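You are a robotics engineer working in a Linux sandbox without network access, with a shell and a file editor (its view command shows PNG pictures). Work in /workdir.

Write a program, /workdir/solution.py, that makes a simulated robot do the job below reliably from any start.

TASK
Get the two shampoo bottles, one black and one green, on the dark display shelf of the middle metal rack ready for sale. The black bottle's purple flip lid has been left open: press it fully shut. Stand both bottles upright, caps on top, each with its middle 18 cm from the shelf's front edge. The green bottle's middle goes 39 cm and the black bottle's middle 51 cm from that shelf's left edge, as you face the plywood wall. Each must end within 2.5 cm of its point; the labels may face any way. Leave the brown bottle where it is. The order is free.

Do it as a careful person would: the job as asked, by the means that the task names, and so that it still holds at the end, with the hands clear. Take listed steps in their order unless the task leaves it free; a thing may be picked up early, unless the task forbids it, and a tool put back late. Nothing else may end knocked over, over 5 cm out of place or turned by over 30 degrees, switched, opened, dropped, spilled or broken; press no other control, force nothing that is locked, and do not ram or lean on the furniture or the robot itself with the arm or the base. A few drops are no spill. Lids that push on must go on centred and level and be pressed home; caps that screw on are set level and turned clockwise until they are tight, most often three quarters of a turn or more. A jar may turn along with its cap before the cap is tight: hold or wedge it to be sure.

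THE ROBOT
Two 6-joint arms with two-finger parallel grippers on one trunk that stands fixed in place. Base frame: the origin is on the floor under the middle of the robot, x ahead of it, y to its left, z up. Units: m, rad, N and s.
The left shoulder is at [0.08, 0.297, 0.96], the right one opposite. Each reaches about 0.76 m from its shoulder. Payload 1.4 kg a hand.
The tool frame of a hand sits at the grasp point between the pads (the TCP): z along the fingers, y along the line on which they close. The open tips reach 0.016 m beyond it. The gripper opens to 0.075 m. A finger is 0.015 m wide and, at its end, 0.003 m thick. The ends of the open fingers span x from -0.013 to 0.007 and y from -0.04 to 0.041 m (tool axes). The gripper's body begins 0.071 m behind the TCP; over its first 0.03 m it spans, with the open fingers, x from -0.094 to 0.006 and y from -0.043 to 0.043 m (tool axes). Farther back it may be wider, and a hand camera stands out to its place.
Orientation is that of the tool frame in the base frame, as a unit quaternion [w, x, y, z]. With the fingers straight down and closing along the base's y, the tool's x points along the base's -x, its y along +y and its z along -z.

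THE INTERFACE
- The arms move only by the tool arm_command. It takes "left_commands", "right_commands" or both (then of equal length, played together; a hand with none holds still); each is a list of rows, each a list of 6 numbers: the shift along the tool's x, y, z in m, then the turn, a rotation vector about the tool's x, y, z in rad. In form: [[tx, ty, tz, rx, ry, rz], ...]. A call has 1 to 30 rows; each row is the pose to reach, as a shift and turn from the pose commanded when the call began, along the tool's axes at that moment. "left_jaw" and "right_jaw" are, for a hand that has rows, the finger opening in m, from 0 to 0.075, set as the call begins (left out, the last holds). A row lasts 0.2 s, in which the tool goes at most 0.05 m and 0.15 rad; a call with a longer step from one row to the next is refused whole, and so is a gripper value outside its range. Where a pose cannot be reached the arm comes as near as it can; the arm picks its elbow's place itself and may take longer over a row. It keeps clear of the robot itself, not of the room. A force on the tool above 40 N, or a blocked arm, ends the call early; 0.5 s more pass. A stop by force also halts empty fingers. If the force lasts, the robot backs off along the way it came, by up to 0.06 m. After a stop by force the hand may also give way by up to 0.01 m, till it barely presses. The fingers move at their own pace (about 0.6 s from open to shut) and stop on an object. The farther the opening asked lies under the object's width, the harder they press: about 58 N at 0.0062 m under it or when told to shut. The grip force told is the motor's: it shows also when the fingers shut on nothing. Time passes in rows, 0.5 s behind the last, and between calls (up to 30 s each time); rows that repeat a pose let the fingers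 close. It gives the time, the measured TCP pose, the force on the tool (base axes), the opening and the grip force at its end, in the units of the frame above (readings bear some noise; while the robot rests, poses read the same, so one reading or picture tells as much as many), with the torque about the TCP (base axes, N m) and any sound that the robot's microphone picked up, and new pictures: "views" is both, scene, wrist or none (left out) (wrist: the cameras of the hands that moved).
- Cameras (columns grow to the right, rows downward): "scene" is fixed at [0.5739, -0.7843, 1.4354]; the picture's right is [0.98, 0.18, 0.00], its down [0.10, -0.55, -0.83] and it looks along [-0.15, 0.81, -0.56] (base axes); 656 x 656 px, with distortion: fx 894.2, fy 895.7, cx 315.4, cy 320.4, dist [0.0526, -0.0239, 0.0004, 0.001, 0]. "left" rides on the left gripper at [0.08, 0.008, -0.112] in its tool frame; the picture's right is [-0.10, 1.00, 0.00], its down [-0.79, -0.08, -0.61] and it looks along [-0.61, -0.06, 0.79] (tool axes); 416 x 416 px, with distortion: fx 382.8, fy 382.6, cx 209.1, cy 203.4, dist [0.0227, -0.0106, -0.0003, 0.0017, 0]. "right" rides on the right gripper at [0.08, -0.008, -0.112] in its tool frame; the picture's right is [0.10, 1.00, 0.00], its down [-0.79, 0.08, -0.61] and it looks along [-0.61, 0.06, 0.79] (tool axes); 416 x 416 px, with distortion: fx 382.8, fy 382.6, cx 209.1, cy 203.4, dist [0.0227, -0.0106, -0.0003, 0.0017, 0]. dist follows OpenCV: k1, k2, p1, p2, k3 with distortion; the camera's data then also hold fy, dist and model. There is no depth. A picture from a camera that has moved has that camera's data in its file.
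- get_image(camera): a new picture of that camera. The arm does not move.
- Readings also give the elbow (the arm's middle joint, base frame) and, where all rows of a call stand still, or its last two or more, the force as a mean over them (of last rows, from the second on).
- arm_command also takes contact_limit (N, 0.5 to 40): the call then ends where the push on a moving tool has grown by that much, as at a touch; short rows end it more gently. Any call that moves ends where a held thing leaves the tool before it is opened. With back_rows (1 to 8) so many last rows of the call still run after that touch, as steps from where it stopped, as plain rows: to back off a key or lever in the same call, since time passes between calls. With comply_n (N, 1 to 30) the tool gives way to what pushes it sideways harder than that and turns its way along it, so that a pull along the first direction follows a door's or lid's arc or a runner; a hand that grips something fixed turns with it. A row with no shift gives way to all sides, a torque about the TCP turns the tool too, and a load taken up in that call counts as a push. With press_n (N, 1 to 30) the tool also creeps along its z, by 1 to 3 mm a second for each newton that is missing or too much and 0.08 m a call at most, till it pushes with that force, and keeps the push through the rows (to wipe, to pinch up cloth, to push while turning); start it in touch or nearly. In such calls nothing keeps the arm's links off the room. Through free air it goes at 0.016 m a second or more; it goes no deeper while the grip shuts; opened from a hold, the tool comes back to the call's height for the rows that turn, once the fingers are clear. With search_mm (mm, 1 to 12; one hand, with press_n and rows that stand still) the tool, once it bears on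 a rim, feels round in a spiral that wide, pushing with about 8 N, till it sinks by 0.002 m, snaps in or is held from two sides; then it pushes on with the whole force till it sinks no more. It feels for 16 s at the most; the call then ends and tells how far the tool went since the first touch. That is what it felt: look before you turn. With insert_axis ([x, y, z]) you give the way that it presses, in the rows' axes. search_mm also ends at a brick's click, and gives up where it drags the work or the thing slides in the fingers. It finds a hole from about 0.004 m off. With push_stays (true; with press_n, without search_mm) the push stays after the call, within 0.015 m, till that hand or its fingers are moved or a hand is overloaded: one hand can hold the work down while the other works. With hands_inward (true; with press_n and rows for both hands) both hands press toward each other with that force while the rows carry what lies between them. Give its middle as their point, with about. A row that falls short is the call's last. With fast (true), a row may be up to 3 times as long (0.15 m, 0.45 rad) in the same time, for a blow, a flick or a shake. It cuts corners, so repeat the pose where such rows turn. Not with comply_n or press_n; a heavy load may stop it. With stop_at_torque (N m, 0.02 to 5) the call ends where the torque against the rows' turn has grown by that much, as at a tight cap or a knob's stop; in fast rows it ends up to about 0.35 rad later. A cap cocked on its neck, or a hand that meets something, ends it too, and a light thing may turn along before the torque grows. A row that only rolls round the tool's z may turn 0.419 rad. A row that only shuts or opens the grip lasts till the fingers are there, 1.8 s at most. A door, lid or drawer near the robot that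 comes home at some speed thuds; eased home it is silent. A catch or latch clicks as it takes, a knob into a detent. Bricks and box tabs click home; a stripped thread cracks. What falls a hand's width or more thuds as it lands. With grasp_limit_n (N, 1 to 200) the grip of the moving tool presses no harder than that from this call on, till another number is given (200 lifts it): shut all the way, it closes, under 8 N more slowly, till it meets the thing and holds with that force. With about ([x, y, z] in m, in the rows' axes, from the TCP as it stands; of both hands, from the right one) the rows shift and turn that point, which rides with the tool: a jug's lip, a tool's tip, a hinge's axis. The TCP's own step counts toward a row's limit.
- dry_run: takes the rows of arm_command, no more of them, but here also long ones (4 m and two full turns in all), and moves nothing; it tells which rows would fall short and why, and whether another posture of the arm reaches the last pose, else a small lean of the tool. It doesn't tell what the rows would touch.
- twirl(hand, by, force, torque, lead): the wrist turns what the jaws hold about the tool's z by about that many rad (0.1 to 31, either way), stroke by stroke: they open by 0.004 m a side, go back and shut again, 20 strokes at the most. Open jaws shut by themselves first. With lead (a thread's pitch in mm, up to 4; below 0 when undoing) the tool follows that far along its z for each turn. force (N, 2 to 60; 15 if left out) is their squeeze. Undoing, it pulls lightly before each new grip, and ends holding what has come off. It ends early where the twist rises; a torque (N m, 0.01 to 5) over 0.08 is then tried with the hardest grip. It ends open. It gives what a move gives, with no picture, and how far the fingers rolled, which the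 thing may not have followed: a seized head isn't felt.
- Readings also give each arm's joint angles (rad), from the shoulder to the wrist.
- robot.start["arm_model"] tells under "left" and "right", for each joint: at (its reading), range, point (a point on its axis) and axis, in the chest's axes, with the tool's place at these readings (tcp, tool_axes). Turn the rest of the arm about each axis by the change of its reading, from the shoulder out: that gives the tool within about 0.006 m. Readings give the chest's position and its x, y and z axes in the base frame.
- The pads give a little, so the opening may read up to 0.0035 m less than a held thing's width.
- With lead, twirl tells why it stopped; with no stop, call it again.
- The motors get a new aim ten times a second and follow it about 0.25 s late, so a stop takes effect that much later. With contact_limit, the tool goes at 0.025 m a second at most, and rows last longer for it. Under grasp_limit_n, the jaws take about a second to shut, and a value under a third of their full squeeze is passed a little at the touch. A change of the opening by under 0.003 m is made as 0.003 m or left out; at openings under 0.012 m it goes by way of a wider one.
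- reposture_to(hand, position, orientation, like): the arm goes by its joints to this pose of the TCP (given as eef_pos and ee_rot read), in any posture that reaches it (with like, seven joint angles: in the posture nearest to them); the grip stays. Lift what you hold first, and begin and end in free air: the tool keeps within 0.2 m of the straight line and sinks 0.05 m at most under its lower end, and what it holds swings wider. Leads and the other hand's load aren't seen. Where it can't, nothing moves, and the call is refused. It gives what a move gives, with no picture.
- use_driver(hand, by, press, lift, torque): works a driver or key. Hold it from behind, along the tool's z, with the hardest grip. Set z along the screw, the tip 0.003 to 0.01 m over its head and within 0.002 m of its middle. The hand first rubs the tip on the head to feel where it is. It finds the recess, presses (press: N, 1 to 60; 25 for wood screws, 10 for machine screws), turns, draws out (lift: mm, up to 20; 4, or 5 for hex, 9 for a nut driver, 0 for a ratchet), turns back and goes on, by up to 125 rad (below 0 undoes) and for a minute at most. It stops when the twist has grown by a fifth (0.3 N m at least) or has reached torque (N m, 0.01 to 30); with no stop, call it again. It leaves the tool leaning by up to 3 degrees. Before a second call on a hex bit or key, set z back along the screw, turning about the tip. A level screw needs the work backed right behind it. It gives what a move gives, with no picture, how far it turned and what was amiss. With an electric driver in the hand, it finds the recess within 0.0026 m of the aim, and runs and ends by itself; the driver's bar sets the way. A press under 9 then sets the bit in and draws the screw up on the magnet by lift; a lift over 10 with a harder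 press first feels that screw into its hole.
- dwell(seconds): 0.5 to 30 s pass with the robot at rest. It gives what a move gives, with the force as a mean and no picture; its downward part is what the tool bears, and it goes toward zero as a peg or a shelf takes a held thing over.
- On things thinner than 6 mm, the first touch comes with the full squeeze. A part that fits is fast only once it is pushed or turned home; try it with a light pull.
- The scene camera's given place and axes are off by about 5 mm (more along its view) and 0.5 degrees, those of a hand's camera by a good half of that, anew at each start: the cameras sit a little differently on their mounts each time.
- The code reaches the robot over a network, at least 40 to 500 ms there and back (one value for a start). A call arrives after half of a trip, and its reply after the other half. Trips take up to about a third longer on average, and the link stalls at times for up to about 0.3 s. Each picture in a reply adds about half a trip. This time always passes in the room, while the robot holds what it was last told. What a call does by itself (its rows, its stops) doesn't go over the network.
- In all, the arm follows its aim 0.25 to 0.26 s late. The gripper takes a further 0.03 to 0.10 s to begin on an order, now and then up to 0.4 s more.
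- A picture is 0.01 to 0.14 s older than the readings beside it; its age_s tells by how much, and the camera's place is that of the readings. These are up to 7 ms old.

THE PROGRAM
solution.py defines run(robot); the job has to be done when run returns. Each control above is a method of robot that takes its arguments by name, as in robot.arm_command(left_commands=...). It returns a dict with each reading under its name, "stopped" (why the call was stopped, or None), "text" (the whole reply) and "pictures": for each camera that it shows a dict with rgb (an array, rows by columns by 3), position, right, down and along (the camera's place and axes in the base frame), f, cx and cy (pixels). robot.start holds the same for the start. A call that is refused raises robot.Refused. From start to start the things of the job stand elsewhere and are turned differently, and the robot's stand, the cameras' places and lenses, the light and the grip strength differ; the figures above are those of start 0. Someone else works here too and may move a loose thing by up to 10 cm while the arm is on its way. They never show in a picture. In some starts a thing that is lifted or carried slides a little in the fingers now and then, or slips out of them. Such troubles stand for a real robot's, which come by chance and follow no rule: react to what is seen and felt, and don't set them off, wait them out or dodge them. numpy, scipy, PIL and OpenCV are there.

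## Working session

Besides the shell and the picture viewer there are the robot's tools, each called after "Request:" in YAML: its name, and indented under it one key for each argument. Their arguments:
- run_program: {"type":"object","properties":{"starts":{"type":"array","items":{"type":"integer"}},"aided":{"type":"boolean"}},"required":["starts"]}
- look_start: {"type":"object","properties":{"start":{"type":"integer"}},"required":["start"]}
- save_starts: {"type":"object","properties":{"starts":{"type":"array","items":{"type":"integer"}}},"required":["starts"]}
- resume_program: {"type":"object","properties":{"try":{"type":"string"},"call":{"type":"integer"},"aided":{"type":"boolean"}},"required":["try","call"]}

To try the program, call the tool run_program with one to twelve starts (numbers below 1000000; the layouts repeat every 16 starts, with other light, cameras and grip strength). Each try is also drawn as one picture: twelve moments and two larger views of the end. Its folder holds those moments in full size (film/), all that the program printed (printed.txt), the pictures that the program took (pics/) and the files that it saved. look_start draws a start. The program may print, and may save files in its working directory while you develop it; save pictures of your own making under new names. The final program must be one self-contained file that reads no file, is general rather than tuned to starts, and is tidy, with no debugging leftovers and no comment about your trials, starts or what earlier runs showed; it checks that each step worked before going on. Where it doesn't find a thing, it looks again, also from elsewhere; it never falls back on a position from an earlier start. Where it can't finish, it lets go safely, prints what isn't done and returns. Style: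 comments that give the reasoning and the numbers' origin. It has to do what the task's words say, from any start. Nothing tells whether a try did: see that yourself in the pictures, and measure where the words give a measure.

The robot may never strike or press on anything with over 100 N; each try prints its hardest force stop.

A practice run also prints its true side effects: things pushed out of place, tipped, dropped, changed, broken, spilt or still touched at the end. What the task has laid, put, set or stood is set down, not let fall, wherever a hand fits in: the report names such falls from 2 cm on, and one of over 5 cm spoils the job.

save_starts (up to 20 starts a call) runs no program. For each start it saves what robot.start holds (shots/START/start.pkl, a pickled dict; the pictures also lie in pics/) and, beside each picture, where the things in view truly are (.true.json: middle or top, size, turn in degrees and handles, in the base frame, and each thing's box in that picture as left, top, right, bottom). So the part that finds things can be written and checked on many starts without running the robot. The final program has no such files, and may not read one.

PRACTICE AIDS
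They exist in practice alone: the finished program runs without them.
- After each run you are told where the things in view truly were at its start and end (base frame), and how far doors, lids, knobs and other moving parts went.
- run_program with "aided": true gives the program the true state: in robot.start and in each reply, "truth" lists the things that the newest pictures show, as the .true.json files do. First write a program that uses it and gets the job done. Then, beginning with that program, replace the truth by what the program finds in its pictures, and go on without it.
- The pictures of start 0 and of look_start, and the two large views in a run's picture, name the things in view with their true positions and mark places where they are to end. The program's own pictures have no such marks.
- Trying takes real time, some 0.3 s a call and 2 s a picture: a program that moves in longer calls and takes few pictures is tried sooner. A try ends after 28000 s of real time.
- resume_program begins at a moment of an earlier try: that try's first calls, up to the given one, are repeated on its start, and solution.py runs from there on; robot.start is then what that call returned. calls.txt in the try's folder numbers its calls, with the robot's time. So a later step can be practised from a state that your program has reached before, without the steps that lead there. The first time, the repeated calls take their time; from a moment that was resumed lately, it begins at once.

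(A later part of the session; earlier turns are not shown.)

View /workdir/tmp/scenes2.png

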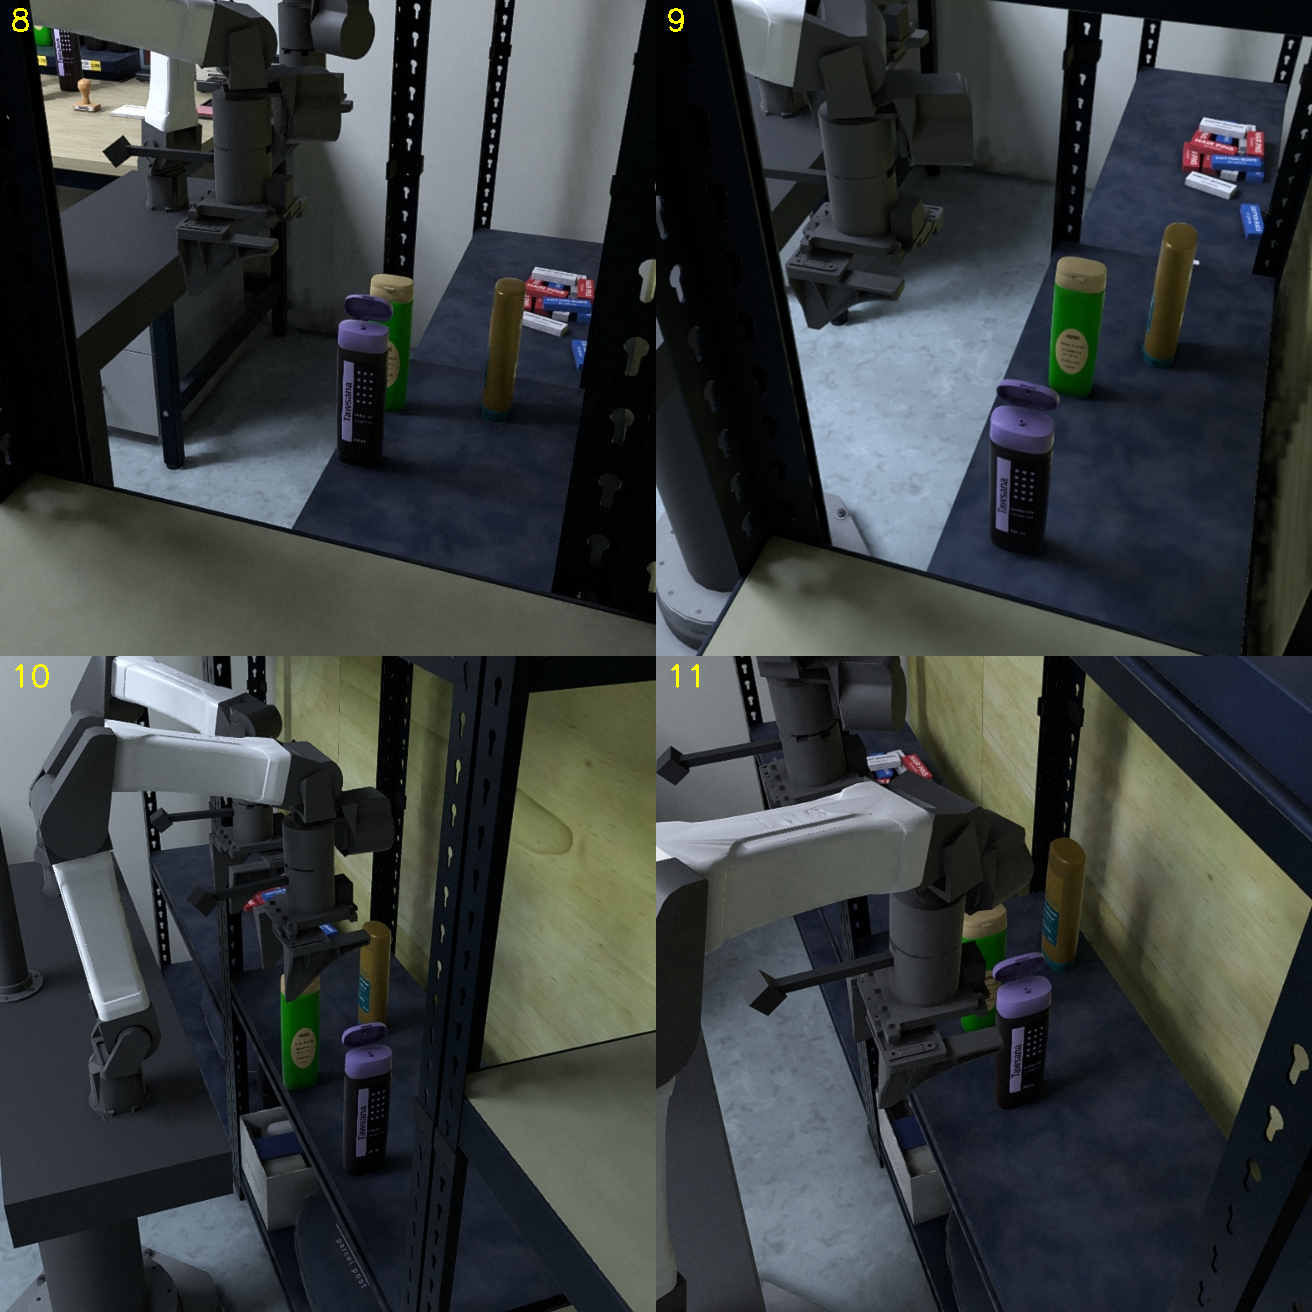

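View /workdir/tmp/scenes3.png

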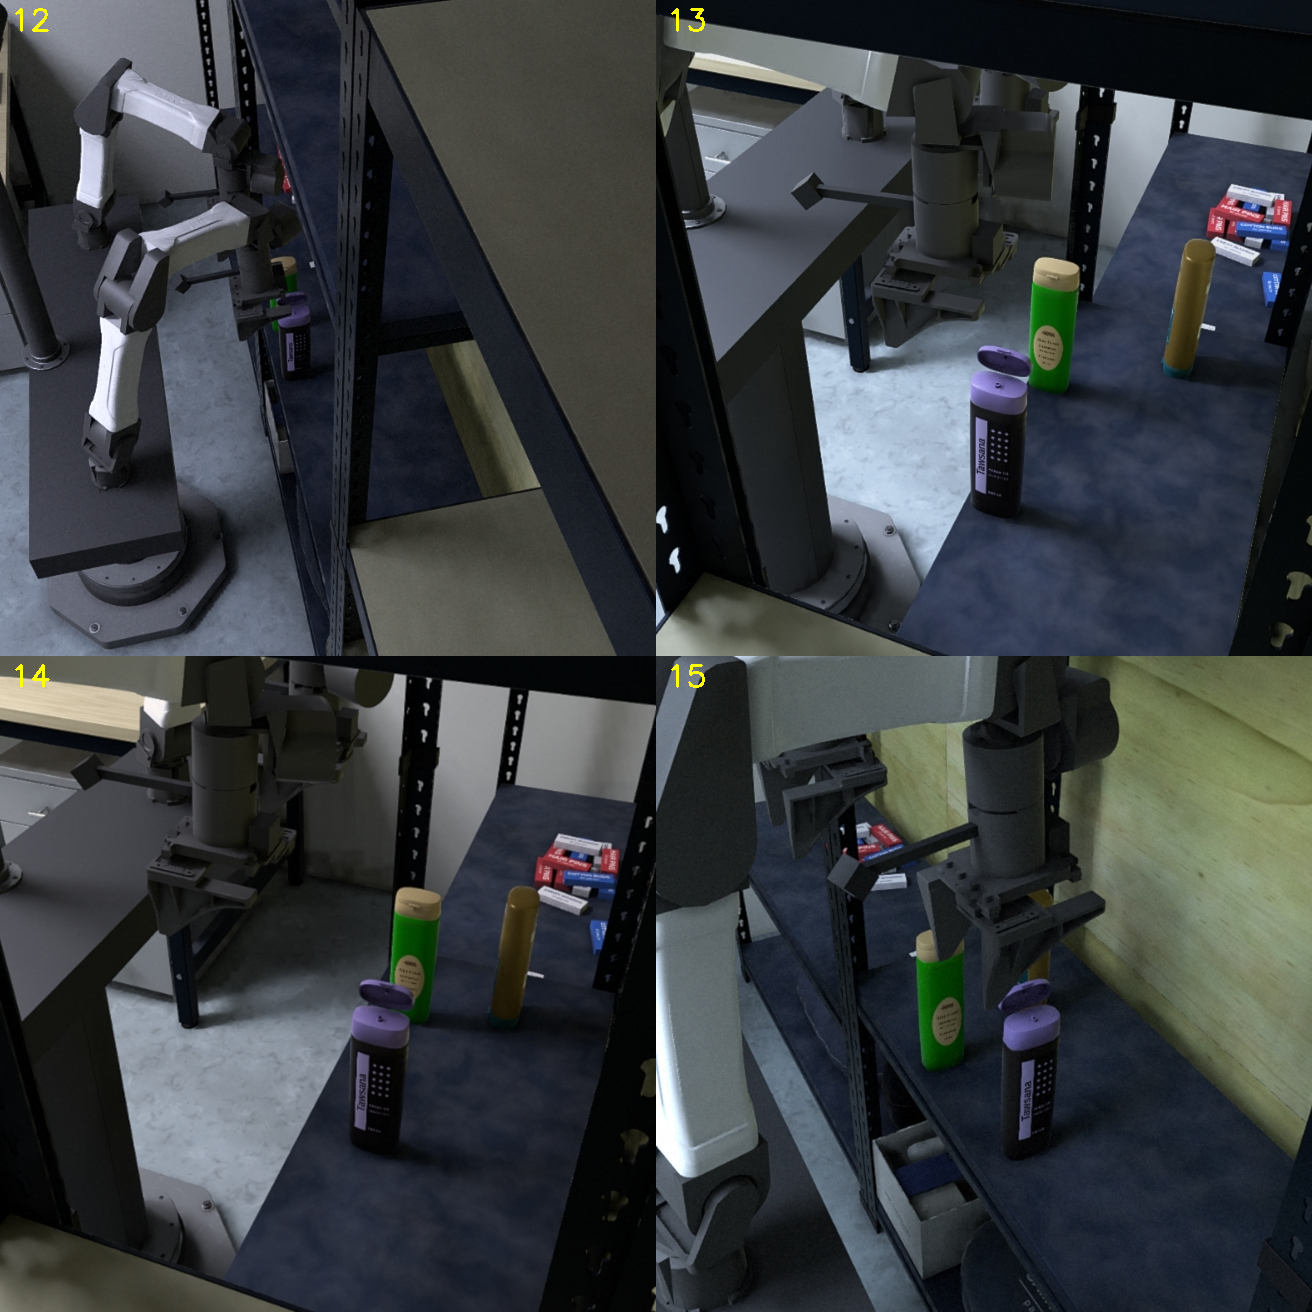

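```bash
cd /workdir; cat > tools.py <<'EOF'
import pickle, json, numpy as np, cv2
def load(i): return pickle.load(open(f'/workdir/shots/{i}/start.pkl','rb'))
def truth(i,c): return json.load(open(f'/workdir/shots/{i}/pics/000_{c}.true.json'))['things']
def alltruth(i):
    out={}
    for c in ['scene','left','right']:
        for o in truth(i,c):
            n=o['name']
            if n=='shampoo bottle': n='black' if o['size'][2]>0.209 else 'green'
            elif n=='conditioner bottle': n='brown'
            elif 'shelf' in n: n='shelf'
            elif n=='flip lid': n='blacklid' if o['pivot'][2]>0.809 else 'greenlid'
            out[n]=o
    return out
def proj(p,P):
    P=np.asarray(P,float).reshape(-1,3)-p['position']
    z=P@p['along']; x=P@p['right']/z; y=P@p['down']/z
    k1,k2,p1,p2,k3=p['dist']; r=x*x+y*y; s=1+k1*r+k2*r*r+k3*r**3
    xd=x*s+2*p1*x*y+p2*(r+2*x*x); yd=y*s+p1*(r+2*y*y)+2*p2*x*y
    return np.stack([p['f']*xd+p['cx'],p['fy']*yd+p['cy']],1)
def ray(p,uv):
    K=np.array([[p['f'],0,p['cx']],[0,p['fy'],p['cy']],[0,0,1]])
    n=cv2.undistortPoints(np.asarray(uv,float).reshape(-1,1,2),K,np.asarray(p['dist'],float)).reshape(-1,2)
    return n[:,:1]*p['right']+n[:,1:]*p['down']+p['along']
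def onplane(p,uv,axis,val):
    d=ray(p,uv); t=(val-p['position'][axis])/d[:,axis]
    return p['position']+d*t[:,None]
def grid(ims,n):
    ims=list(ims)
    while len(ims)%n: ims.append(np.zeros_like(ims[0]))
    return np.vstack([np.hstack(ims[i:i+n]) for i in range(0,len(ims),n)])
def gam(im,g=0.6): return (255*(im/255.)**g).astype(np.uint8)
def line(im,p,A,B,col,sc=1):
    P=np.linspace(A,B,60); ok=(P-p['position'])@p['along']>0.03
    P=P[ok]
    if len(P)<2: return
    d=P-p['position']; z=d@p['along']; ok=(abs(d@p['right']/z)<0.9)&(abs(d@p['down']/z)<0.9)
    if ok.sum()<2: return
    uv=(proj(p,P[ok])+0.5)*sc-0.5
    cv2.polylines(im,[np.round(uv*16).astype(np.int32)],False,col,1,cv2.LINE_AA,4)
EOF
python3 -c "
from tools import *
ims=[]
for i in [0,1,5,6,10,13]:
    s=load(i); T=alltruth(i); c=np.array(T['shelf']['top'])+[-0.178,0.001,0]
    for cam in ['left','right']:
        p=s['pictures'][cam]; im=gam(p['rgb'][:,:,::-1]).copy()
        for a,b in [((0,-.45,0),(0,.45,0)),((.356,-.45,0),(.356,.45,0)),((0,.45,0),(.356,.45,0)),((0,-.45,0),(.356,-.45,0)),((0,.45,0),(0,.45,.5)),((0,-.45,0),(0,-.45,.5))]:
            line(im,p,c+a,c+b,(0,255,255))
        for n in ['black','green','brown']:
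            if n in T:
                q=np.array(T[n]['centre']); line(im,p,q*[1,1,0]+[0,0,.6],q*[1,1,0]+[0,0,.81],(0,0,255))
        cv2.putText(im,f'{i} {cam}',(10,400),0,0.7,(0,255,255),2)
        ims.append(im)
cv2.imwrite('tmp/w.png',grid(ims,4))
"
```

```text
(no output)
```

View /workdir/tmp/w.png

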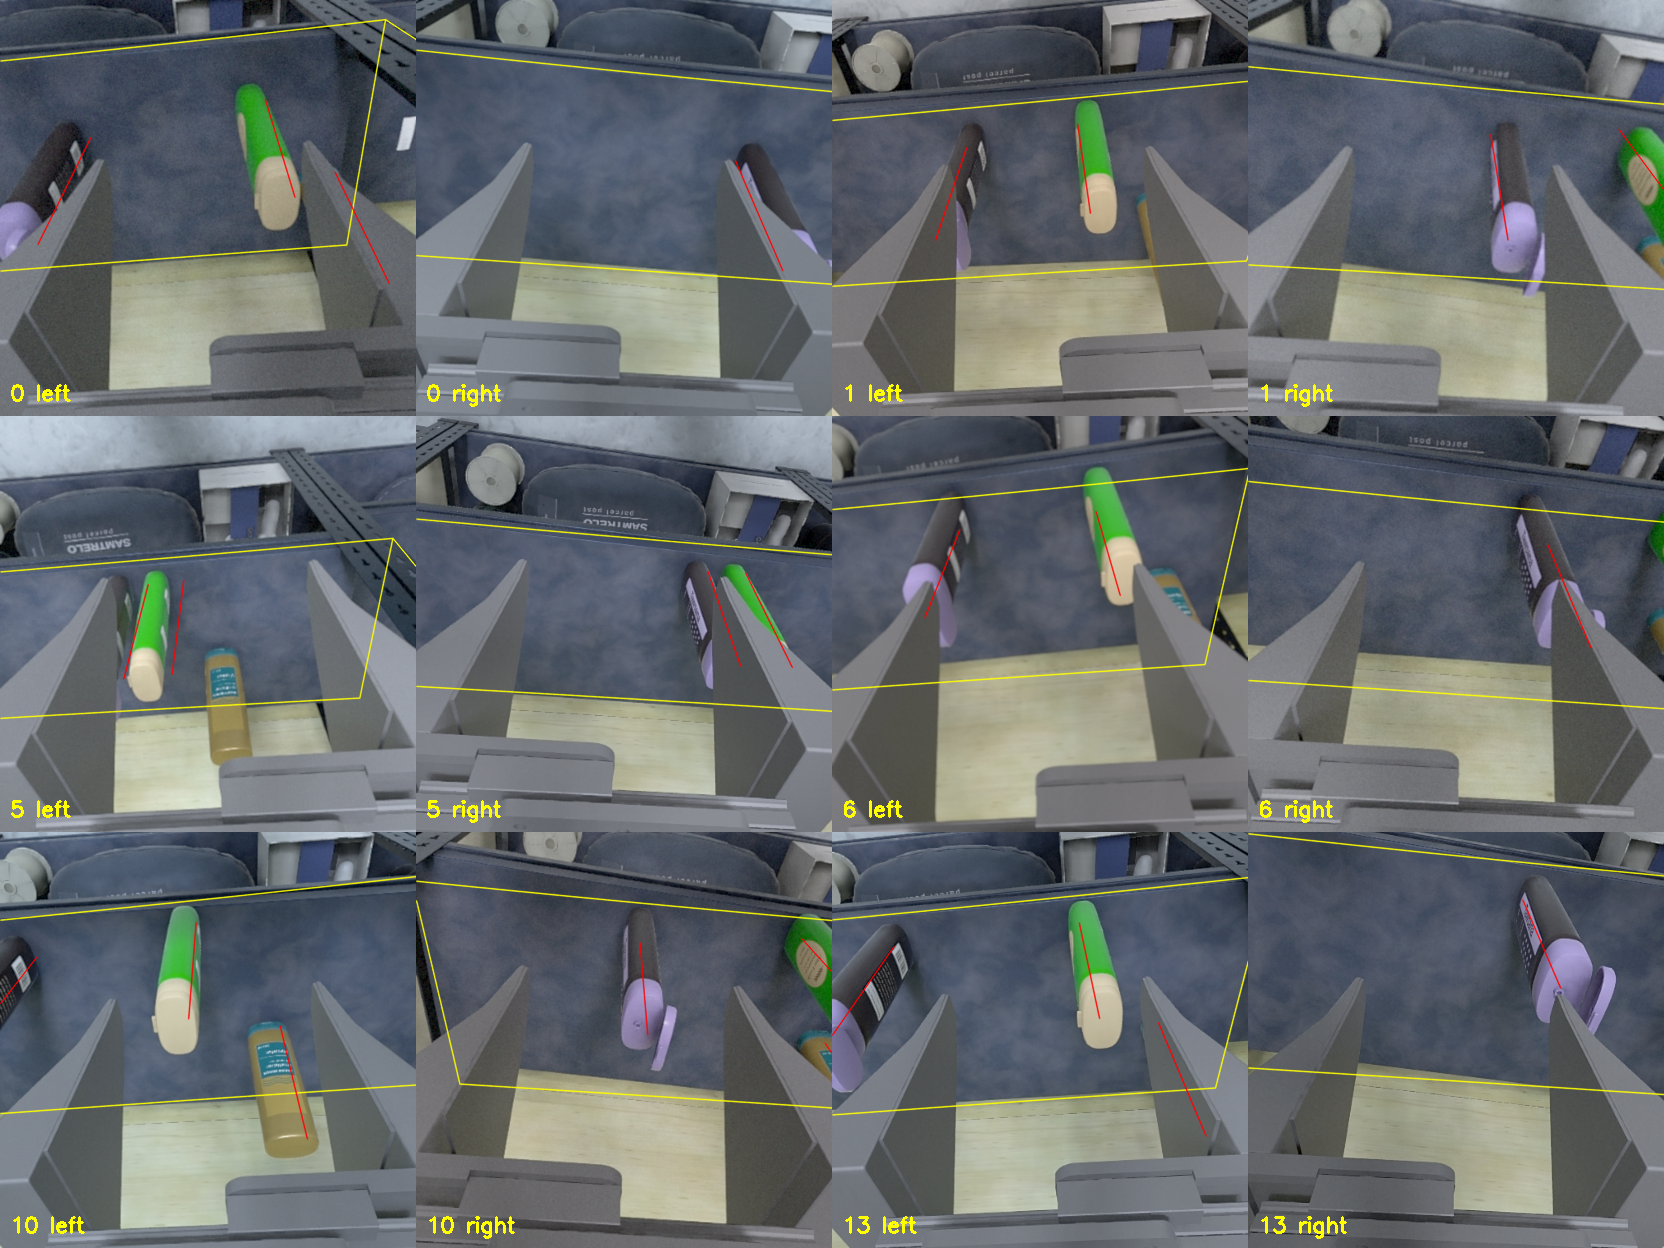

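```bash
cd /workdir; cat > kin.py <<'EOF'
import numpy as np
from scipy.spatial.transform import Rotation as Rot
from scipy.optimize import least_squares
from tools import load
M=load(0)['arm_model']; CH=np.array([0,0,0.96])
J=[0,1,3,4,5,6]
def fk(h,q,all=False,M=M):
    m=M[h]; R=np.eye(3); t=np.zeros(3); pts=[]; axs=[]
    for j in range(7):
        p=np.array(m['point'][j]); a=np.array(m['axis'][j])
        pts.append(R@p+t+CH); axs.append(R@a)
        if j==2: continue
        Rj=Rot.from_rotvec(a/np.linalg.norm(a)*(q[j]-m['at'][j])).as_matrix()
        t=R@(p-Rj@p)+t; R=R@Rj
    P=R@np.array(m['tcp'])+t+CH; RR=R@np.array(m['tool_axes']).T
    return (P,RR,np.array(pts),np.array(axs)) if all else (P,RR)
def ik(h,P,R,q0=None):
    m=M[h]; q0=np.array(m['at'] if q0 is None else q0,float); rg=np.array(m['range'])[J]
    def f(x):
        q=q0.copy(); q[J]=x; p,r=fk(h,q)
        return np.r_[p-P,0.2*Rot.from_matrix(r@R.T).as_rotvec()]
    s=least_squares(f,np.clip(q0[J],rg[:,0]+1e-3,rg[:,1]-1e-3),bounds=(rg[:,0],rg[:,1]))
    q=q0.copy(); q[J]=s.x
    return q,np.linalg.norm(s.fun)
DOWN=np.diag([-1.,1,-1])
def tool(pitch,yaw=0,roll=0):
    # pitch: fingers lean forward from straight down; yaw about base z; roll about base x (before yaw)
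    return Rot.from_euler('z',yaw,degrees=True).as_matrix()@Rot.from_euler('x',roll,degrees=True).as_matrix()@Rot.from_euler('y',-pitch,degrees=True).as_matrix()@DOWN
EOF
python3 -c "
from kin import *
np.set_printoptions(precision=2,suppress=True,linewidth=150)
for h,pts in [('right',[(0.63,-0.16),(0.63,0.06),(0.58,0.06),(0.40,-0.256),(0.44,0.1),(0.53,0.15),(0.38,-0.03)]),('left',[(0.63,-0.04),(0.63,-0.16),(0.48,0.314),(0.378,-0.036)])]:
  for x,y in pts:
    for z in (0.74,):
      for pitch in (0,20,35,50,65,80,90):
        q,e=ik(h,np.array([x,y,z]),tool(pitch))
        print(h,x,y,z,pitch,q[J],'%.3f'%e, fk(h,q,True)[2][3], fk(h,q,True)[2][4])
"
```

```text
right 0.63 -0.16 0.74 0 [0.22 1.53 0.24 1.14 1.57 0.23] 0.060 [ 0.34 -0.24  0.97] [ 0.58 -0.18  0.98]
right 0.63 -0.16 0.74 20 [0.25 1.53 0.24 1.   1.65 0.23] 0.007 [ 0.34 -0.23  0.97] [ 0.58 -0.17  0.98]
right 0.63 -0.16 0.74 35 [0.27 1.14 1.11 0.3  1.72 0.22] 0.000 [ 0.31 -0.23  1.07] [ 0.53 -0.17  0.96]
right 0.63 -0.16 0.74 50 [ 0.29  1.03  1.5  -0.24  1.79  0.19] 0.000 [ 0.3  -0.23  1.1 ] [ 0.48 -0.18  0.93]
right 0.63 -0.16 0.74 65 [ 0.31  1.06  1.72 -0.75  1.85  0.13] 0.000 [ 0.3  -0.22  1.09] [ 0.43 -0.18  0.88]
right 0.63 -0.16 0.74 80 [ 0.33  1.19  1.79 -1.22  1.89  0.06] 0.000 [ 0.31 -0.21  1.06] [ 0.4  -0.18  0.83]
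right 0.63 -0.16 0.74 90 [ 0.33  1.33  1.75 -1.5   1.9   0.  ] 0.000 [ 0.32 -0.21  1.02] [ 0.39 -0.18  0.78]
right 0.63 0.06 0.74 0 [0.53 1.55 0.24 0.93 1.58 0.57] 0.112 [ 0.3  -0.16  0.97] [ 0.52 -0.03  0.97]
right 0.63 0.06 0.74 20 [0.57 1.56 0.24 0.79 1.75 0.53] 0.067 [ 0.3  -0.15  0.96] [ 0.51 -0.01  0.97]
right 0.63 0.06 0.74 35 [0.61 1.58 0.24 0.66 1.89 0.49] 0.034 [ 0.29 -0.14  0.96] [0.5  0.01 0.95]
right 0.63 0.06 0.74 50 [0.65 1.62 0.24 0.5  2.05 0.45] 0.004 [ 0.29 -0.13  0.95] [0.49 0.02 0.93]
right 0.63 0.06 0.74 65 [ 0.69  1.4   0.9  -0.18  2.18  0.33] 0.000 [ 0.28 -0.12  1.01] [0.45 0.02 0.89]
right 0.63 0.06 0.74 80 [ 0.72  1.46  1.05 -0.7   2.27  0.15] 0.000 [ 0.27 -0.11  0.99] [0.42 0.01 0.83]
right 0.63 0.06 0.74 90 [ 0.73  1.58  0.99 -1.    2.3   0.  ] 0.000 [ 0.27 -0.11  0.96] [0.41 0.01 0.78]
right 0.58 0.06 0.74 0 [0.57 1.54 0.24 1.04 1.57 0.6 ] 0.085 [ 0.3  -0.15  0.97] [ 0.51 -0.01  0.98]
right 0.58 0.06 0.74 20 [0.62 1.54 0.24 0.91 1.77 0.58] 0.040 [ 0.29 -0.14  0.97] [0.5  0.01 0.97]
right 0.58 0.06 0.74 35 [0.66 1.56 0.24 0.8  1.93 0.56] 0.008 [ 0.28 -0.13  0.96] [0.48 0.03 0.96]
right 0.58 0.06 0.74 50 [0.71 1.28 0.94 0.18 2.09 0.5 ] 0.000 [ 0.27 -0.12  1.04] [0.44 0.03 0.94]
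right 0.58 0.06 0.74 65 [ 0.75  1.24  1.25 -0.35  2.24  0.37] 0.000 [ 0.26 -0.12  1.05] [0.4  0.02 0.89]
right 0.58 0.06 0.74 80 [ 0.78  1.33  1.34 -0.86  2.34  0.17] 0.000 [ 0.26 -0.11  1.02] [0.37 0.01 0.83]
right 0.58 0.06 0.74 90 [ 0.79  1.46  1.29 -1.18  2.37  0.  ] 0.000 [ 0.26 -0.1   0.99] [0.36 0.01 0.78]
right 0.4 -0.256 0.74 0 [0.11 0.76 1.8  0.58 1.57 0.11] 0.000 [ 0.26 -0.28  1.15] [ 0.44 -0.26  0.98]
right 0.4 -0.256 0.74 20 [0.13 0.54 2.22 0.03 1.62 0.13] 0.000 [ 0.21 -0.28  1.19] [ 0.36 -0.26  0.98]
right 0.4 -0.256 0.74 35 [ 0.16  0.48  2.49 -0.44  1.66  0.13] 0.000 [ 0.2  -0.28  1.19] [ 0.3  -0.26  0.96]
right 0.4 -0.256 0.74 50 [ 0.18  0.59  2.71 -1.02  1.71  0.12] 0.000 [ 0.22 -0.27  1.18] [ 0.25 -0.27  0.93]
right 0.4 -0.256 0.74 65 [ 0.21  0.81  2.79 -1.54  1.77  0.1 ] 0.011 [ 0.27 -0.26  1.14] [ 0.21 -0.27  0.9 ]
right 0.4 -0.256 0.74 80 [ 0.26  0.78  2.77 -1.54  1.86  0.11] 0.057 [ 0.26 -0.25  1.15] [ 0.22 -0.26  0.9 ]
right 0.4 -0.256 0.74 90 [ 0.31  0.77  2.75 -1.54  1.94  0.12] 0.087 [ 0.25 -0.24  1.15] [ 0.22 -0.25  0.9 ]
right 0.44 0.1 0.74 0 [0.76 1.53 0.24 1.26 1.57 0.77] 0.030 [ 0.27 -0.11  0.97] [0.45 0.07 0.98]
right 0.44 0.1 0.74 20 [0.83 1.31 0.68 0.91 1.83 0.8 ] 0.000 [ 0.25 -0.1   1.03] [0.41 0.09 0.98]
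right 0.44 0.1 0.74 35 [0.9  1.1  1.16 0.47 2.03 0.8 ] 0.000 [ 0.22 -0.1   1.08] [0.36 0.08 0.97]
right 0.44 0.1 0.74 50 [0.96 1.03 1.43 0.08 2.25 0.74] 0.000 [ 0.2 -0.1  1.1] [0.32 0.07 0.94]
right 0.44 0.1 0.74 65 [ 1.02  1.06  1.61 -0.37  2.45  0.6 ] 0.000 [ 0.19 -0.09  1.09] [0.28 0.05 0.9 ]
right 0.44 0.1 0.74 80 [ 1.06  1.19  1.68 -0.95  2.6   0.3 ] 0.000 [ 0.19 -0.07  1.06] [0.25 0.04 0.84]
right 0.44 0.1 0.74 90 [ 1.08  1.36  1.61 -1.4   2.65 -0.  ] 0.000 [ 0.19 -0.05  1.02] [0.24 0.03 0.78]
right 0.53 0.15 0.74 0 [0.72 1.54 0.24 1.   1.58 0.76] 0.094 [ 0.27 -0.11  0.97] [0.46 0.05 0.97]
right 0.53 0.15 0.74 20 [0.78 1.55 0.24 0.89 1.81 0.72] 0.054 [ 0.26 -0.1   0.97] [0.44 0.08 0.97]
right 0.53 0.15 0.74 35 [0.83 1.57 0.24 0.78 2.   0.7 ] 0.027 [ 0.25 -0.09  0.96] [0.42 0.1  0.96]
right 0.53 0.15 0.74 50 [0.88 1.61 0.24 0.63 2.2  0.66] 0.002 [ 0.24 -0.08  0.95] [0.4  0.11 0.94]
right 0.53 0.15 0.74 65 [ 0.93  1.38  0.9  -0.05  2.38  0.51] 0.000 [ 0.23 -0.08  1.01] [0.36 0.1  0.9 ]
right 0.53 0.15 0.74 80 [ 0.96  1.45  1.05 -0.62  2.51  0.24] 0.000 [ 0.22 -0.07  0.99] [0.33 0.09 0.83]
right 0.53 0.15 0.74 90 [ 0.98  1.59  0.97 -0.99  2.55  0.  ] 0.000 [ 0.22 -0.06  0.96] [0.32 0.09 0.78]
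right 0.38 -0.03 0.74 0 [0.64 0.97 1.39 0.79 1.57 0.64] 0.000 [ 0.25 -0.16  1.11] [ 0.42 -0.03  0.98]
right 0.38 -0.03 0.74 20 [0.73 0.75 1.79 0.33 1.8  0.69] 0.000 [ 0.21 -0.17  1.15] [ 0.35 -0.04  0.98]
right 0.38 -0.03 0.74 35 [ 0.8   0.68  2.03 -0.02  2.    0.7 ] 0.000 [ 0.19 -0.17  1.17] [ 0.3  -0.05  0.97]
right 0.38 -0.03 0.74 50 [ 0.89  0.69  2.21 -0.41  2.21  0.67] 0.000 [ 0.18 -0.15  1.16] [ 0.25 -0.06  0.94]
right 0.38 -0.03 0.74 65 [ 0.96  0.81  2.33 -0.88  2.41  0.55] 0.000 [ 0.18 -0.13  1.14] [ 0.22 -0.08  0.9 ]
right 0.38 -0.03 0.74 80 [ 1.03  1.06  2.34 -1.5   2.57  0.28] 0.000 [ 0.19 -0.09  1.09] [ 0.19 -0.09  0.84]
right 0.38 -0.03 0.74 90 [ 1.06  1.1   2.27 -1.54  2.67  0.23] 0.028 [ 0.19 -0.08  1.08] [ 0.19 -0.08  0.83]
left 0.63 -0.04 0.74 0 [0.51 1.54 0.24 0.96 1.58 0.54] 0.106 [0.31 0.16 0.97] [0.53 0.04 0.97]
left 0.63 -0.04 0.74 20 [0.55 1.56 0.24 0.82 1.75 0.5 ] 0.060 [0.3  0.15 0.96] [0.52 0.02 0.97]
left 0.63 -0.04 0.74 35 [0.59 1.58 0.24 0.69 1.88 0.48] 0.026 [0.3  0.14 0.96] [0.51 0.   0.96]
left 0.63 -0.04 0.74 50 [0.63 1.47 0.55 0.35 2.04 0.43] 0.000 [0.29 0.13 0.99] [ 0.49 -0.01  0.93]
left 0.63 -0.04 0.74 65 [ 0.66  1.34  1.03 -0.27  2.16  0.32] 0.000 [0.28 0.13 1.02] [ 0.45 -0.    0.89]
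left 0.63 -0.04 0.74 80 [ 0.69  1.41  1.16 -0.78  2.25  0.14] 0.000 [0.28 0.12 1.  ] [0.42 0.01 0.83]
left 0.63 -0.04 0.74 90 [ 0.7   1.53  1.11 -1.07  2.27  0.  ] 0.000 [0.28 0.12 0.97] [0.41 0.01 0.78]
left 0.63 -0.16 0.74 0 [0.64 1.57 0.24 0.79 1.59 0.7 ] 0.148 [0.29 0.13 0.96] [ 0.49 -0.02  0.96]
left 0.63 -0.16 0.74 20 [0.69 1.58 0.24 0.65 1.78 0.62] 0.108 [0.28 0.12 0.96] [ 0.47 -0.04  0.95]
left 0.63 -0.16 0.74 35 [0.73 1.61 0.24 0.51 1.93 0.56] 0.079 [0.27 0.11 0.95] [ 0.46 -0.06  0.94]
left 0.63 -0.16 0.74 50 [0.76 1.66 0.24 0.34 2.08 0.48] 0.053 [0.26 0.1  0.94] [ 0.45 -0.07  0.92]
left 0.63 -0.16 0.74 65 [0.8  1.72 0.24 0.1  2.22 0.37] 0.033 [0.26 0.1  0.92] [ 0.43 -0.08  0.88]
left 0.63 -0.16 0.74 80 [ 0.83  1.82  0.24 -0.25  2.33  0.19] 0.023 [0.25 0.1  0.9 ] [ 0.41 -0.08  0.83]
left 0.63 -0.16 0.74 90 [ 0.84  1.89  0.24 -0.52  2.35  0.04] 0.026 [0.24 0.1  0.88] [ 0.4  -0.08  0.8 ]
left 0.48 0.314 0.74 0 [-0.03  1.01  1.31  0.83  1.57 -0.03] 0.000 [0.3  0.31 1.1 ] [0.52 0.31 0.98]
left 0.48 0.314 0.74 20 [-0.03  0.74  1.84  0.22  1.56 -0.03] 0.000 [0.26 0.31 1.16] [0.44 0.31 0.98]
left 0.48 0.314 0.74 35 [-0.04  0.64  2.15 -0.26  1.55 -0.03] 0.000 [0.24 0.31 1.17] [0.38 0.31 0.96]
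left 0.48 0.314 0.74 50 [-0.04  0.67  2.39 -0.79  1.54 -0.03] 0.000 [0.24 0.31 1.17] [0.32 0.31 0.93]
left 0.48 0.314 0.74 65 [-0.05  0.85  2.52 -1.36  1.53 -0.02] 0.000 [0.28 0.31 1.13] [0.28 0.31 0.88]
left 0.48 0.314 0.74 80 [-0.05  0.93  2.51 -1.54  1.51 -0.02] 0.033 [0.29 0.31 1.12] [0.28 0.31 0.87]
left 0.48 0.314 0.74 90 [-0.06  0.92  2.48 -1.54  1.5  -0.02] 0.065 [0.29 0.31 1.12] [0.28 0.31 0.87]
left 0.378 -0.036 0.74 0 [0.75 1.13 1.05 0.96 1.57 0.75] 0.000 [0.25 0.12 1.07] [ 0.42 -0.04  0.98]
left 0.378 -0.036 0.74 20 [0.84 0.9  1.51 0.49 1.83 0.81] 0.000 [0.21 0.13 1.13] [ 0.35 -0.02  0.98]
left 0.378 -0.036 0.74 35 [0.91 0.81 1.76 0.17 2.04 0.82] 0.000 [0.19 0.13 1.14] [ 0.3  -0.01  0.97]
left 0.378 -0.036 0.74 50 [ 0.99  0.8   1.94 -0.17  2.27  0.78] 0.000 [0.17 0.12 1.14] [ 0.26 -0.    0.94]
left 0.378 -0.036 0.74 65 [ 1.07  0.87  2.06 -0.6   2.49  0.65] 0.000 [0.17 0.11 1.13] [0.22 0.01 0.9 ]
left 0.378 -0.036 0.74 80 [ 1.12  1.07  2.1  -1.21  2.66  0.35] 0.000 [0.17 0.07 1.09] [0.19 0.03 0.84]
left 0.378 -0.036 0.74 90 [ 1.15  1.21  2.03 -1.54  2.73  0.12] 0.012 [0.17 0.06 1.05] [0.18 0.03 0.8 ]
```

```bash
cd /workdir; mkdir -p dev; cat > dev/lib0.py <<'EOF'
import numpy as np, pickle
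from scipy.spatial.transform import Rotation as Rot
np.set_printoptions(precision=4,suppress=True,linewidth=160)
DOWN=np.diag([-1.,1,-1])
def tool(pitch,yaw=0,roll=0):
    return Rot.from_euler('z',yaw,degrees=True).as_matrix()@Rot.from_euler('x',roll,degrees=True).as_matrix()@Rot.from_euler('y',-pitch,degrees=True).as_matrix()@DOWN
LOG=[]
def log(tag,r):
    LOG.append((tag,r))
def save():
    pickle.dump(LOG,open('log.pkl','wb'))
def things(r):
    out={}
    for o in r['truth']['things'] if isinstance(r['truth'],dict) else r['truth']:
        n=o['name']
        if n=='shampoo bottle': n='black' if max(o['size'])>0.209 else 'green'
        elif n=='conditioner bottle': n='brown'
        elif 'shelf' in n: n='shelf'
        elif n=='flip lid': n='blacklid' if o['pivot'][2]>0.809 else 'greenlid'
        out[n]=o
    return out
class Hand:
    def __init__(s,robot,side):
        s.robot,s.side=robot,side; s.read(robot.start); s.ap,s.ar=s.p.copy(),s.R.copy()
    def read(s,r):
        s.p=np.array(r[s.side+'_eef_pos']); q=r[s.side+'_ee_rot']; s.R=Rot.from_quat([*q[1:],q[0]]).as_matrix()
        s.F=np.array(r[s.side+'_ft_force']); s.gap=r[s.side+'_finger_gap']; s.q=np.array(r[s.side+'_joint angles']); s.gf=r[s.side+'_grasp_force']
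    def send(s,poses,jaw=None,**kw):
        rows=[list(map(float,np.r_[s.ar.T@(p-s.ap),Rot.from_matrix(s.ar.T@R).as_rotvec()])) for p,R in poses]
        a={s.side+'_commands':rows}
        if jaw is not None: a[s.side+'_jaw']=jaw
        r=s.robot.arm_command(**a,**kw); s.read(r)
        if r['stopped']:
            print('STOP',r['stopped']); s.ap,s.ar=s.p.copy(),s.R.copy()
        else: s.ap,s.ar=poses[-1]
        return r
    def aim(s,p,R=None,v=0.03,jaw=None,**kw):
        p=np.array(p,float); R=s.ar if R is None else R
        rv=Rot.from_matrix(s.ar.T@R).as_rotvec()
        n=int(min(30,max(1,np.ceil(max(np.linalg.norm(p-s.ap)/v,np.linalg.norm(rv)/0.12)))))
        return s.send([(s.ap+(p-s.ap)*k/n,s.ar@Rot.from_rotvec(rv*k/n).as_matrix()) for k in range(1,n+1)],jaw,**kw)
    def go(s,p,R,v=0.03,jaw=None,fix=1,say=True,**kw):
        p=np.array(p,float)
        r=s.aim(p,R,v,jaw,**kw)
        for i in range(fix+1):
            e=p-s.p; er=Rot.from_matrix(R@s.R.T).as_rotvec()
            if say: print(s.side,'go',p,'err mm',e*1000,'deg',np.degrees(er).round(2),'F',s.F)
            if i==fix: break
            r=s.aim(s.ap+e,Rot.from_rotvec(er).as_matrix()@s.ar,v)
        return r
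EOF
cat > dev/e1.py <<'EOF'
def run(robot):
    print(robot.start['truth'])
    L,R=Hand(robot,'left'),Hand(robot,'right'); log('start',robot.start)
    def shot(tag,cam):
        r=robot.get_image(camera=cam); log(tag,r); return r
    L.go([0.28,0.15,0.96],tool(0),fix=0)
    R.go([0.28,-0.15,0.96],tool(0),fix=0)
    for H,sg in ((L,1),(R,-1)):
        for p,pitch,yaw in [((0.30,0.15,0.95),15,0),((0.32,0.18,0.95),25,20),((0.34,0.12,0.92),35,0),((0.34,0.12,0.92),35,25),((0.32,0.12,0.90),25,-25),((0.36,0.1,0.88),50,0)]:
            r=H.go([p[0],sg*p[1],p[2]],tool(pitch,sg*yaw),fix=2)
            r=shot(f'{H.side} {p} {pitch} {yaw}',H.side)
        print(r['text'])
        shot('scene','scene')
        H.go([0.28,sg*0.2,0.96],tool(10),fix=0)
    save()
EOF
cat dev/lib0.py dev/e1.py > solution.py
```

```text
(no output)
```

Request:
run_program:
  starts: [0]
  aided: true

```text
start 0: the program ran to its end; ended at 67 s after 54 calls; force stops 0; side effects: none; picture: runs/002_start0/film.png
truly, at the start (base frame, m): flip lid middle [0.511, 0.094, 0.83], turned to 80.0 degrees (shut 0.0, open 165.0); shampoo bottle middle [0.511, 0.075, 0.705], turned 0.0 degrees; middle rack display shelf top [0.578, -0.001, 0.6], turned -90.0 degrees; shampoo bottle middle [0.48, 0.314, 0.703], turned 0.0 degrees; flip lid middle [0.48, 0.314, 0.81], turned to -0.0 degrees (shut 0.0, open 165.0); conditioner bottle middle [0.603, 0.415, 0.706], turned -86.0 degrees
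truly, at the end (base frame, m): flip lid middle [0.511, 0.094, 0.83], turned to 80.0 degrees (shut 0.0, open 165.0); shampoo bottle middle [0.511, 0.075, 0.705], turned 0.0 degrees; middle rack display shelf top [0.578, -0.001, 0.6], turned -90.0 degrees; shampoo bottle middle [0.48, 0.314, 0.703], turned 0.0 degrees; flip lid middle [0.48, 0.314, 0.81], turned to -0.0 degrees (shut 0.0, open 165.0)
truly, parts that move: flip lid turns from 0 (shut) to 165 (open) degrees: 80 at the start, 80 to 80 on the way, 80 at the end; flip lid turns from 0 (shut) to 165 (open) degrees: -0 at the start, -0 to -0 on the way, -0 at the end
 0.92] err mm [-0.5  0.  -0.2] deg [-0.41 -0.04 -0.19] F [-1.7  3.7 -0.9]
left go [0.32 0.12 0.9 ] err mm [-0.1  1.8  0.1] deg [-0.25 -0.14 -0.58] F [ 1.4 -3.3 -1. ]
left go [0.32 0.12 0.9 ] err mm [ 0.6 -1.6  0.6] deg [-0.16  0.    0.28] F [ 2.6 -3.6  0.9]
left go [0.32 0.12 0.9 ] err mm [ 0.8 -1.2  0.7] deg [-0.18  0.03  0.41] F [-0.3  0.  -0.3]
left go [0.36 0.1  0.88] err mm [ 0.4  1.3 -3.8] deg [0.21 0.05 0.35] F [-2.5  4.6  1.7]
left go [0.36 0.1  0.88] err mm [0.8 0.6 1. ] deg [-0.2  -0.31  0.16] F [-0.6 -0.2  2.1]
left go [0.36 0.1  0.88] err mm [-1.4  0.5  0.3] deg [ 0.19  0.16 -0.42] F [-0.4  0.   1.9]
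taken
left go [0.28 0.2  0.96] err mm [ 1.3 -2.6  2.1] deg [-0.34  0.33 -0.03] F [-6.2  0.6 -3.9]
right go [ 0.3  -0.15  0.95] err mm [-1.1 -0.8 -0.3] deg [-0.24 -0.75  0.08] F [4.6 1.7 1.4]
right go [ 0.3  -0.15  0.95] err mm [-0.4  1.2  1. ] deg [0.23 0.06 0.03] F [4.7 1.1 1.7]
right go [ 0.3  -0.15  0.95] err mm [ 0.6 -0.6  1.1] deg [ 0.24  0.17 -0.08] F [ 2.8 -0.3 -0.1]
right go [ 0.32 -0.18  0.95] err mm [ 1.3 -2.5  0.8] deg [-0.15 -0.48 -0.55] F [3.6 3.8 1.3]
right go [ 0.32 -0.18  0.95] err mm [0.1 0.2 0.5] deg [ 0.27 -0.08 -0.01] F [ 0.5  2.5 -0.2]
right go [ 0.32 -0.18  0.95] err mm [0.1 0.7 0.4] deg [ 0.25 -0.05  0.12] F [2.1 2.7 0.9]
right go [ 0.34 -0.12  0.92] err mm [ 0.3  1.5 -2.6] deg [-0.47  0.17  0.33] F [-3.6 -1.4 -0.3]
right go [ 0.34 -0.12  0.92] err mm [0.6 1.2 0.3] deg [ 0.04 -0.2   0.25] F [ 0.  -1.4  1.4]
right go [ 0.34 -0.12  0.92] err mm [ 0.1 -0.7  1.6] deg [ 0.18 -0.09 -0.18] F [1.8 1.  0.8]
right go [ 0.34 -0.12  0.92] err mm [1.1 0.7 0. ] deg [-0.34 -0.24  0.1 ] F [-1.2 -5.  -1.1]
right go [ 0.34 -0.12  0.92] err mm [0.6 0.2 0.3] deg [ 0.02  0.05 -0.05] F [ 0.4 -0.1  0.2]
right go [ 0.34 -0.12  0.92] err mm [0.1 0.4 0.1] deg [-0.04 -0.05  0.07] F [-2.7 -2.4 -0.9]
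right go [ 0.32 -0.12  0.9 ] err mm [ 1.2 -0.8  1.9] deg [ 0.14 -0.   -0.17] F [ 1.2  1.9 -0.1]
right go [ 0.32 -0.12  0.9 ] err mm [0.3 1.3 1.8] deg [ 0.25 -0.09 -0.04] F [-1.2  0.4 -2.1]
right go [ 0.32 -0.12  0.9 ] err mm [0.4 0.2 0.7] deg [ 0.21 -0.13  0.2 ] F [ 3.7  2.2 -0.1]
right go [ 0.36 -0.1   0.88] err mm [-0.2 -0.9 -3.2] deg [-0.31  0.05 -0.15] F [-0.3 -1.3  3. ]
right go [ 0.36 -0.1   0.88] err mm [-0.2 -0.8  0.2] deg [-0.36  0.05 -0.04] F [ 0.2 -0.9  3.2]
right go [ 0.36 -0.1   0.88] err mm [0.1 0.2 0.5] deg [ 0.  -0.1  0. ] F [ 0.3 -1.7  1.2]
taken
right go [ 0.28 -0.2   0.96] err mm [-0.4 -1.8 -0.6] deg [-0.11  0.21 -0.01] F [-4.4 -1.4 -2.7]
```

```bash
cd /workdir; ls runs/002_start0 runs/002_start0/*/ | head -70; head -c 1500 runs/002_start0/printed.txt; python3 -c "
from tools import *
L=pickle.load(open('runs/002_start0/log.pkl','rb'))
ims=[]
print(L[1][1].keys())
for tag,r in L[1:]:
    for c,p in r['pictures'].items():
        if c=='scene': continue
        im=gam(p['rgb'][:,:,::-1]).copy(); cv2.putText(im,tag,(5,405),0,0.55,(0,255,255),1); ims.append(im)
cv2.imwrite('tmp/w.png',grid(ims,4))
"
```

```text
runs/002_start0:
calls.txt
film
film.png
log.pkl
pics
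printed.txt
solution.py

runs/002_start0/film/:
00_0s.png
01_5s.png
02_11s.png
03_24s.png
04_30s.png
05_32s.png
06_37s.png
07_43s.png
08_49s.png
09_61s.png
10_64s.png
11_67s.png

runs/002_start0/pics/:
000_left.json
000_left.png
000_right.json
000_right.png
000_scene.json
000_scene.png
007_left.json
007_left.png
012_left.json
012_left.png
017_left.json
017_left.png
021_left.json
021_left.png
026_left.json
026_left.png
031_left.json
031_left.png
032_scene.json
032_scene.png
038_right.json
038_right.png
043_right.json
043_right.png
047_right.json
047_right.png
052_right.json
052_right.png
057_right.json
057_right.png
062_right.json
062_right.png
063_scene.json
063_scene.png
[{'name': 'flip lid', 'centre': [0.511, 0.094, 0.83], 'handles': [[0.511, 0.087, 0.849]], 'moves': 'turns', 'axis': [-1.0, 0.0, 0.0], 'pivot': [0.511, 0.093, 0.811], 'now': 80.0, 'shut_open': [0.0, 165.0]}, {'name': 'shampoo bottle', 'centre': [0.511, 0.075, 0.705], 'size': [0.067, 0.038, 0.211], 'yaw': 0.0, 'tilt': 0, 'foot_top_z': [0.6, 0.811]}, {'name': 'middle rack display shelf', 'top': [0.578, -0.001, 0.6], 'size': [0.815, 0.327], 'yaw': -90.0}, {'name': 'shampoo bottle', 'centre': [0.48, 0.314, 0.703], 'size': [0.063, 0.036, 0.206], 'yaw': 0.0, 'tilt': 0, 'foot_top_z': [0.6, 0.806]}, {'name': 'flip lid', 'centre': [0.48, 0.314, 0.81], 'handles': [[0.48, 0.294, 0.807]], 'moves': 'turns', 'axis': [-1.0, 0.0, 0.0], 'pivot': [0.48, 0.332, 0.806], 'now': -0.0, 'shut_open': [0.0, 165.0]}, {'name': 'conditioner bottle', 'centre': [0.603, 0.415, 0.706], 'size': [0.062, 0.044, 0.213], 'yaw': -86.0, 'tilt': 0, 'foot_top_z': [0.6, 0.813]}]
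left go [0.28 0.15 0.96] err mm [ 0.3 -0.3  1.1] deg [ 0.   -0.34  0.11] F [ 5.7 -3.4  2.5]
right go [ 0.28 -0.15  0.96] err mm [ 0.1 -2.4  2.3] deg [ 0.34 -0.46 -0.11] F [4.1 3.6 2.7]
left go [0.3  0.15 0.95] err mm [0.1 0.6 0.3] deg [ 0.14 -0.52 -0.21] F [-1.9  1.2 -0.8]
left go [0.3  0.15 0.95] err mm [-0.4  0.3  0. ] deg [ 0.03 -0.07 -0.23] F [ 2.5 -2.2  2.1]
left go [0.3  0.15 0.95] err mm [-0.3  0.1  0.6] deg [-0.11 -0.07 -0.01] F [ 3.4 -2.   1.7]
left go [0.32 0.18 0.95] err mm [1.6 1.3 0.7] deg [ 0.07 -0.5   0.42] F [ 3.7 -3.5  1.8]
lefdict_keys(['stopped', 'text', 'taken', 'truth', 'pictures'])
```

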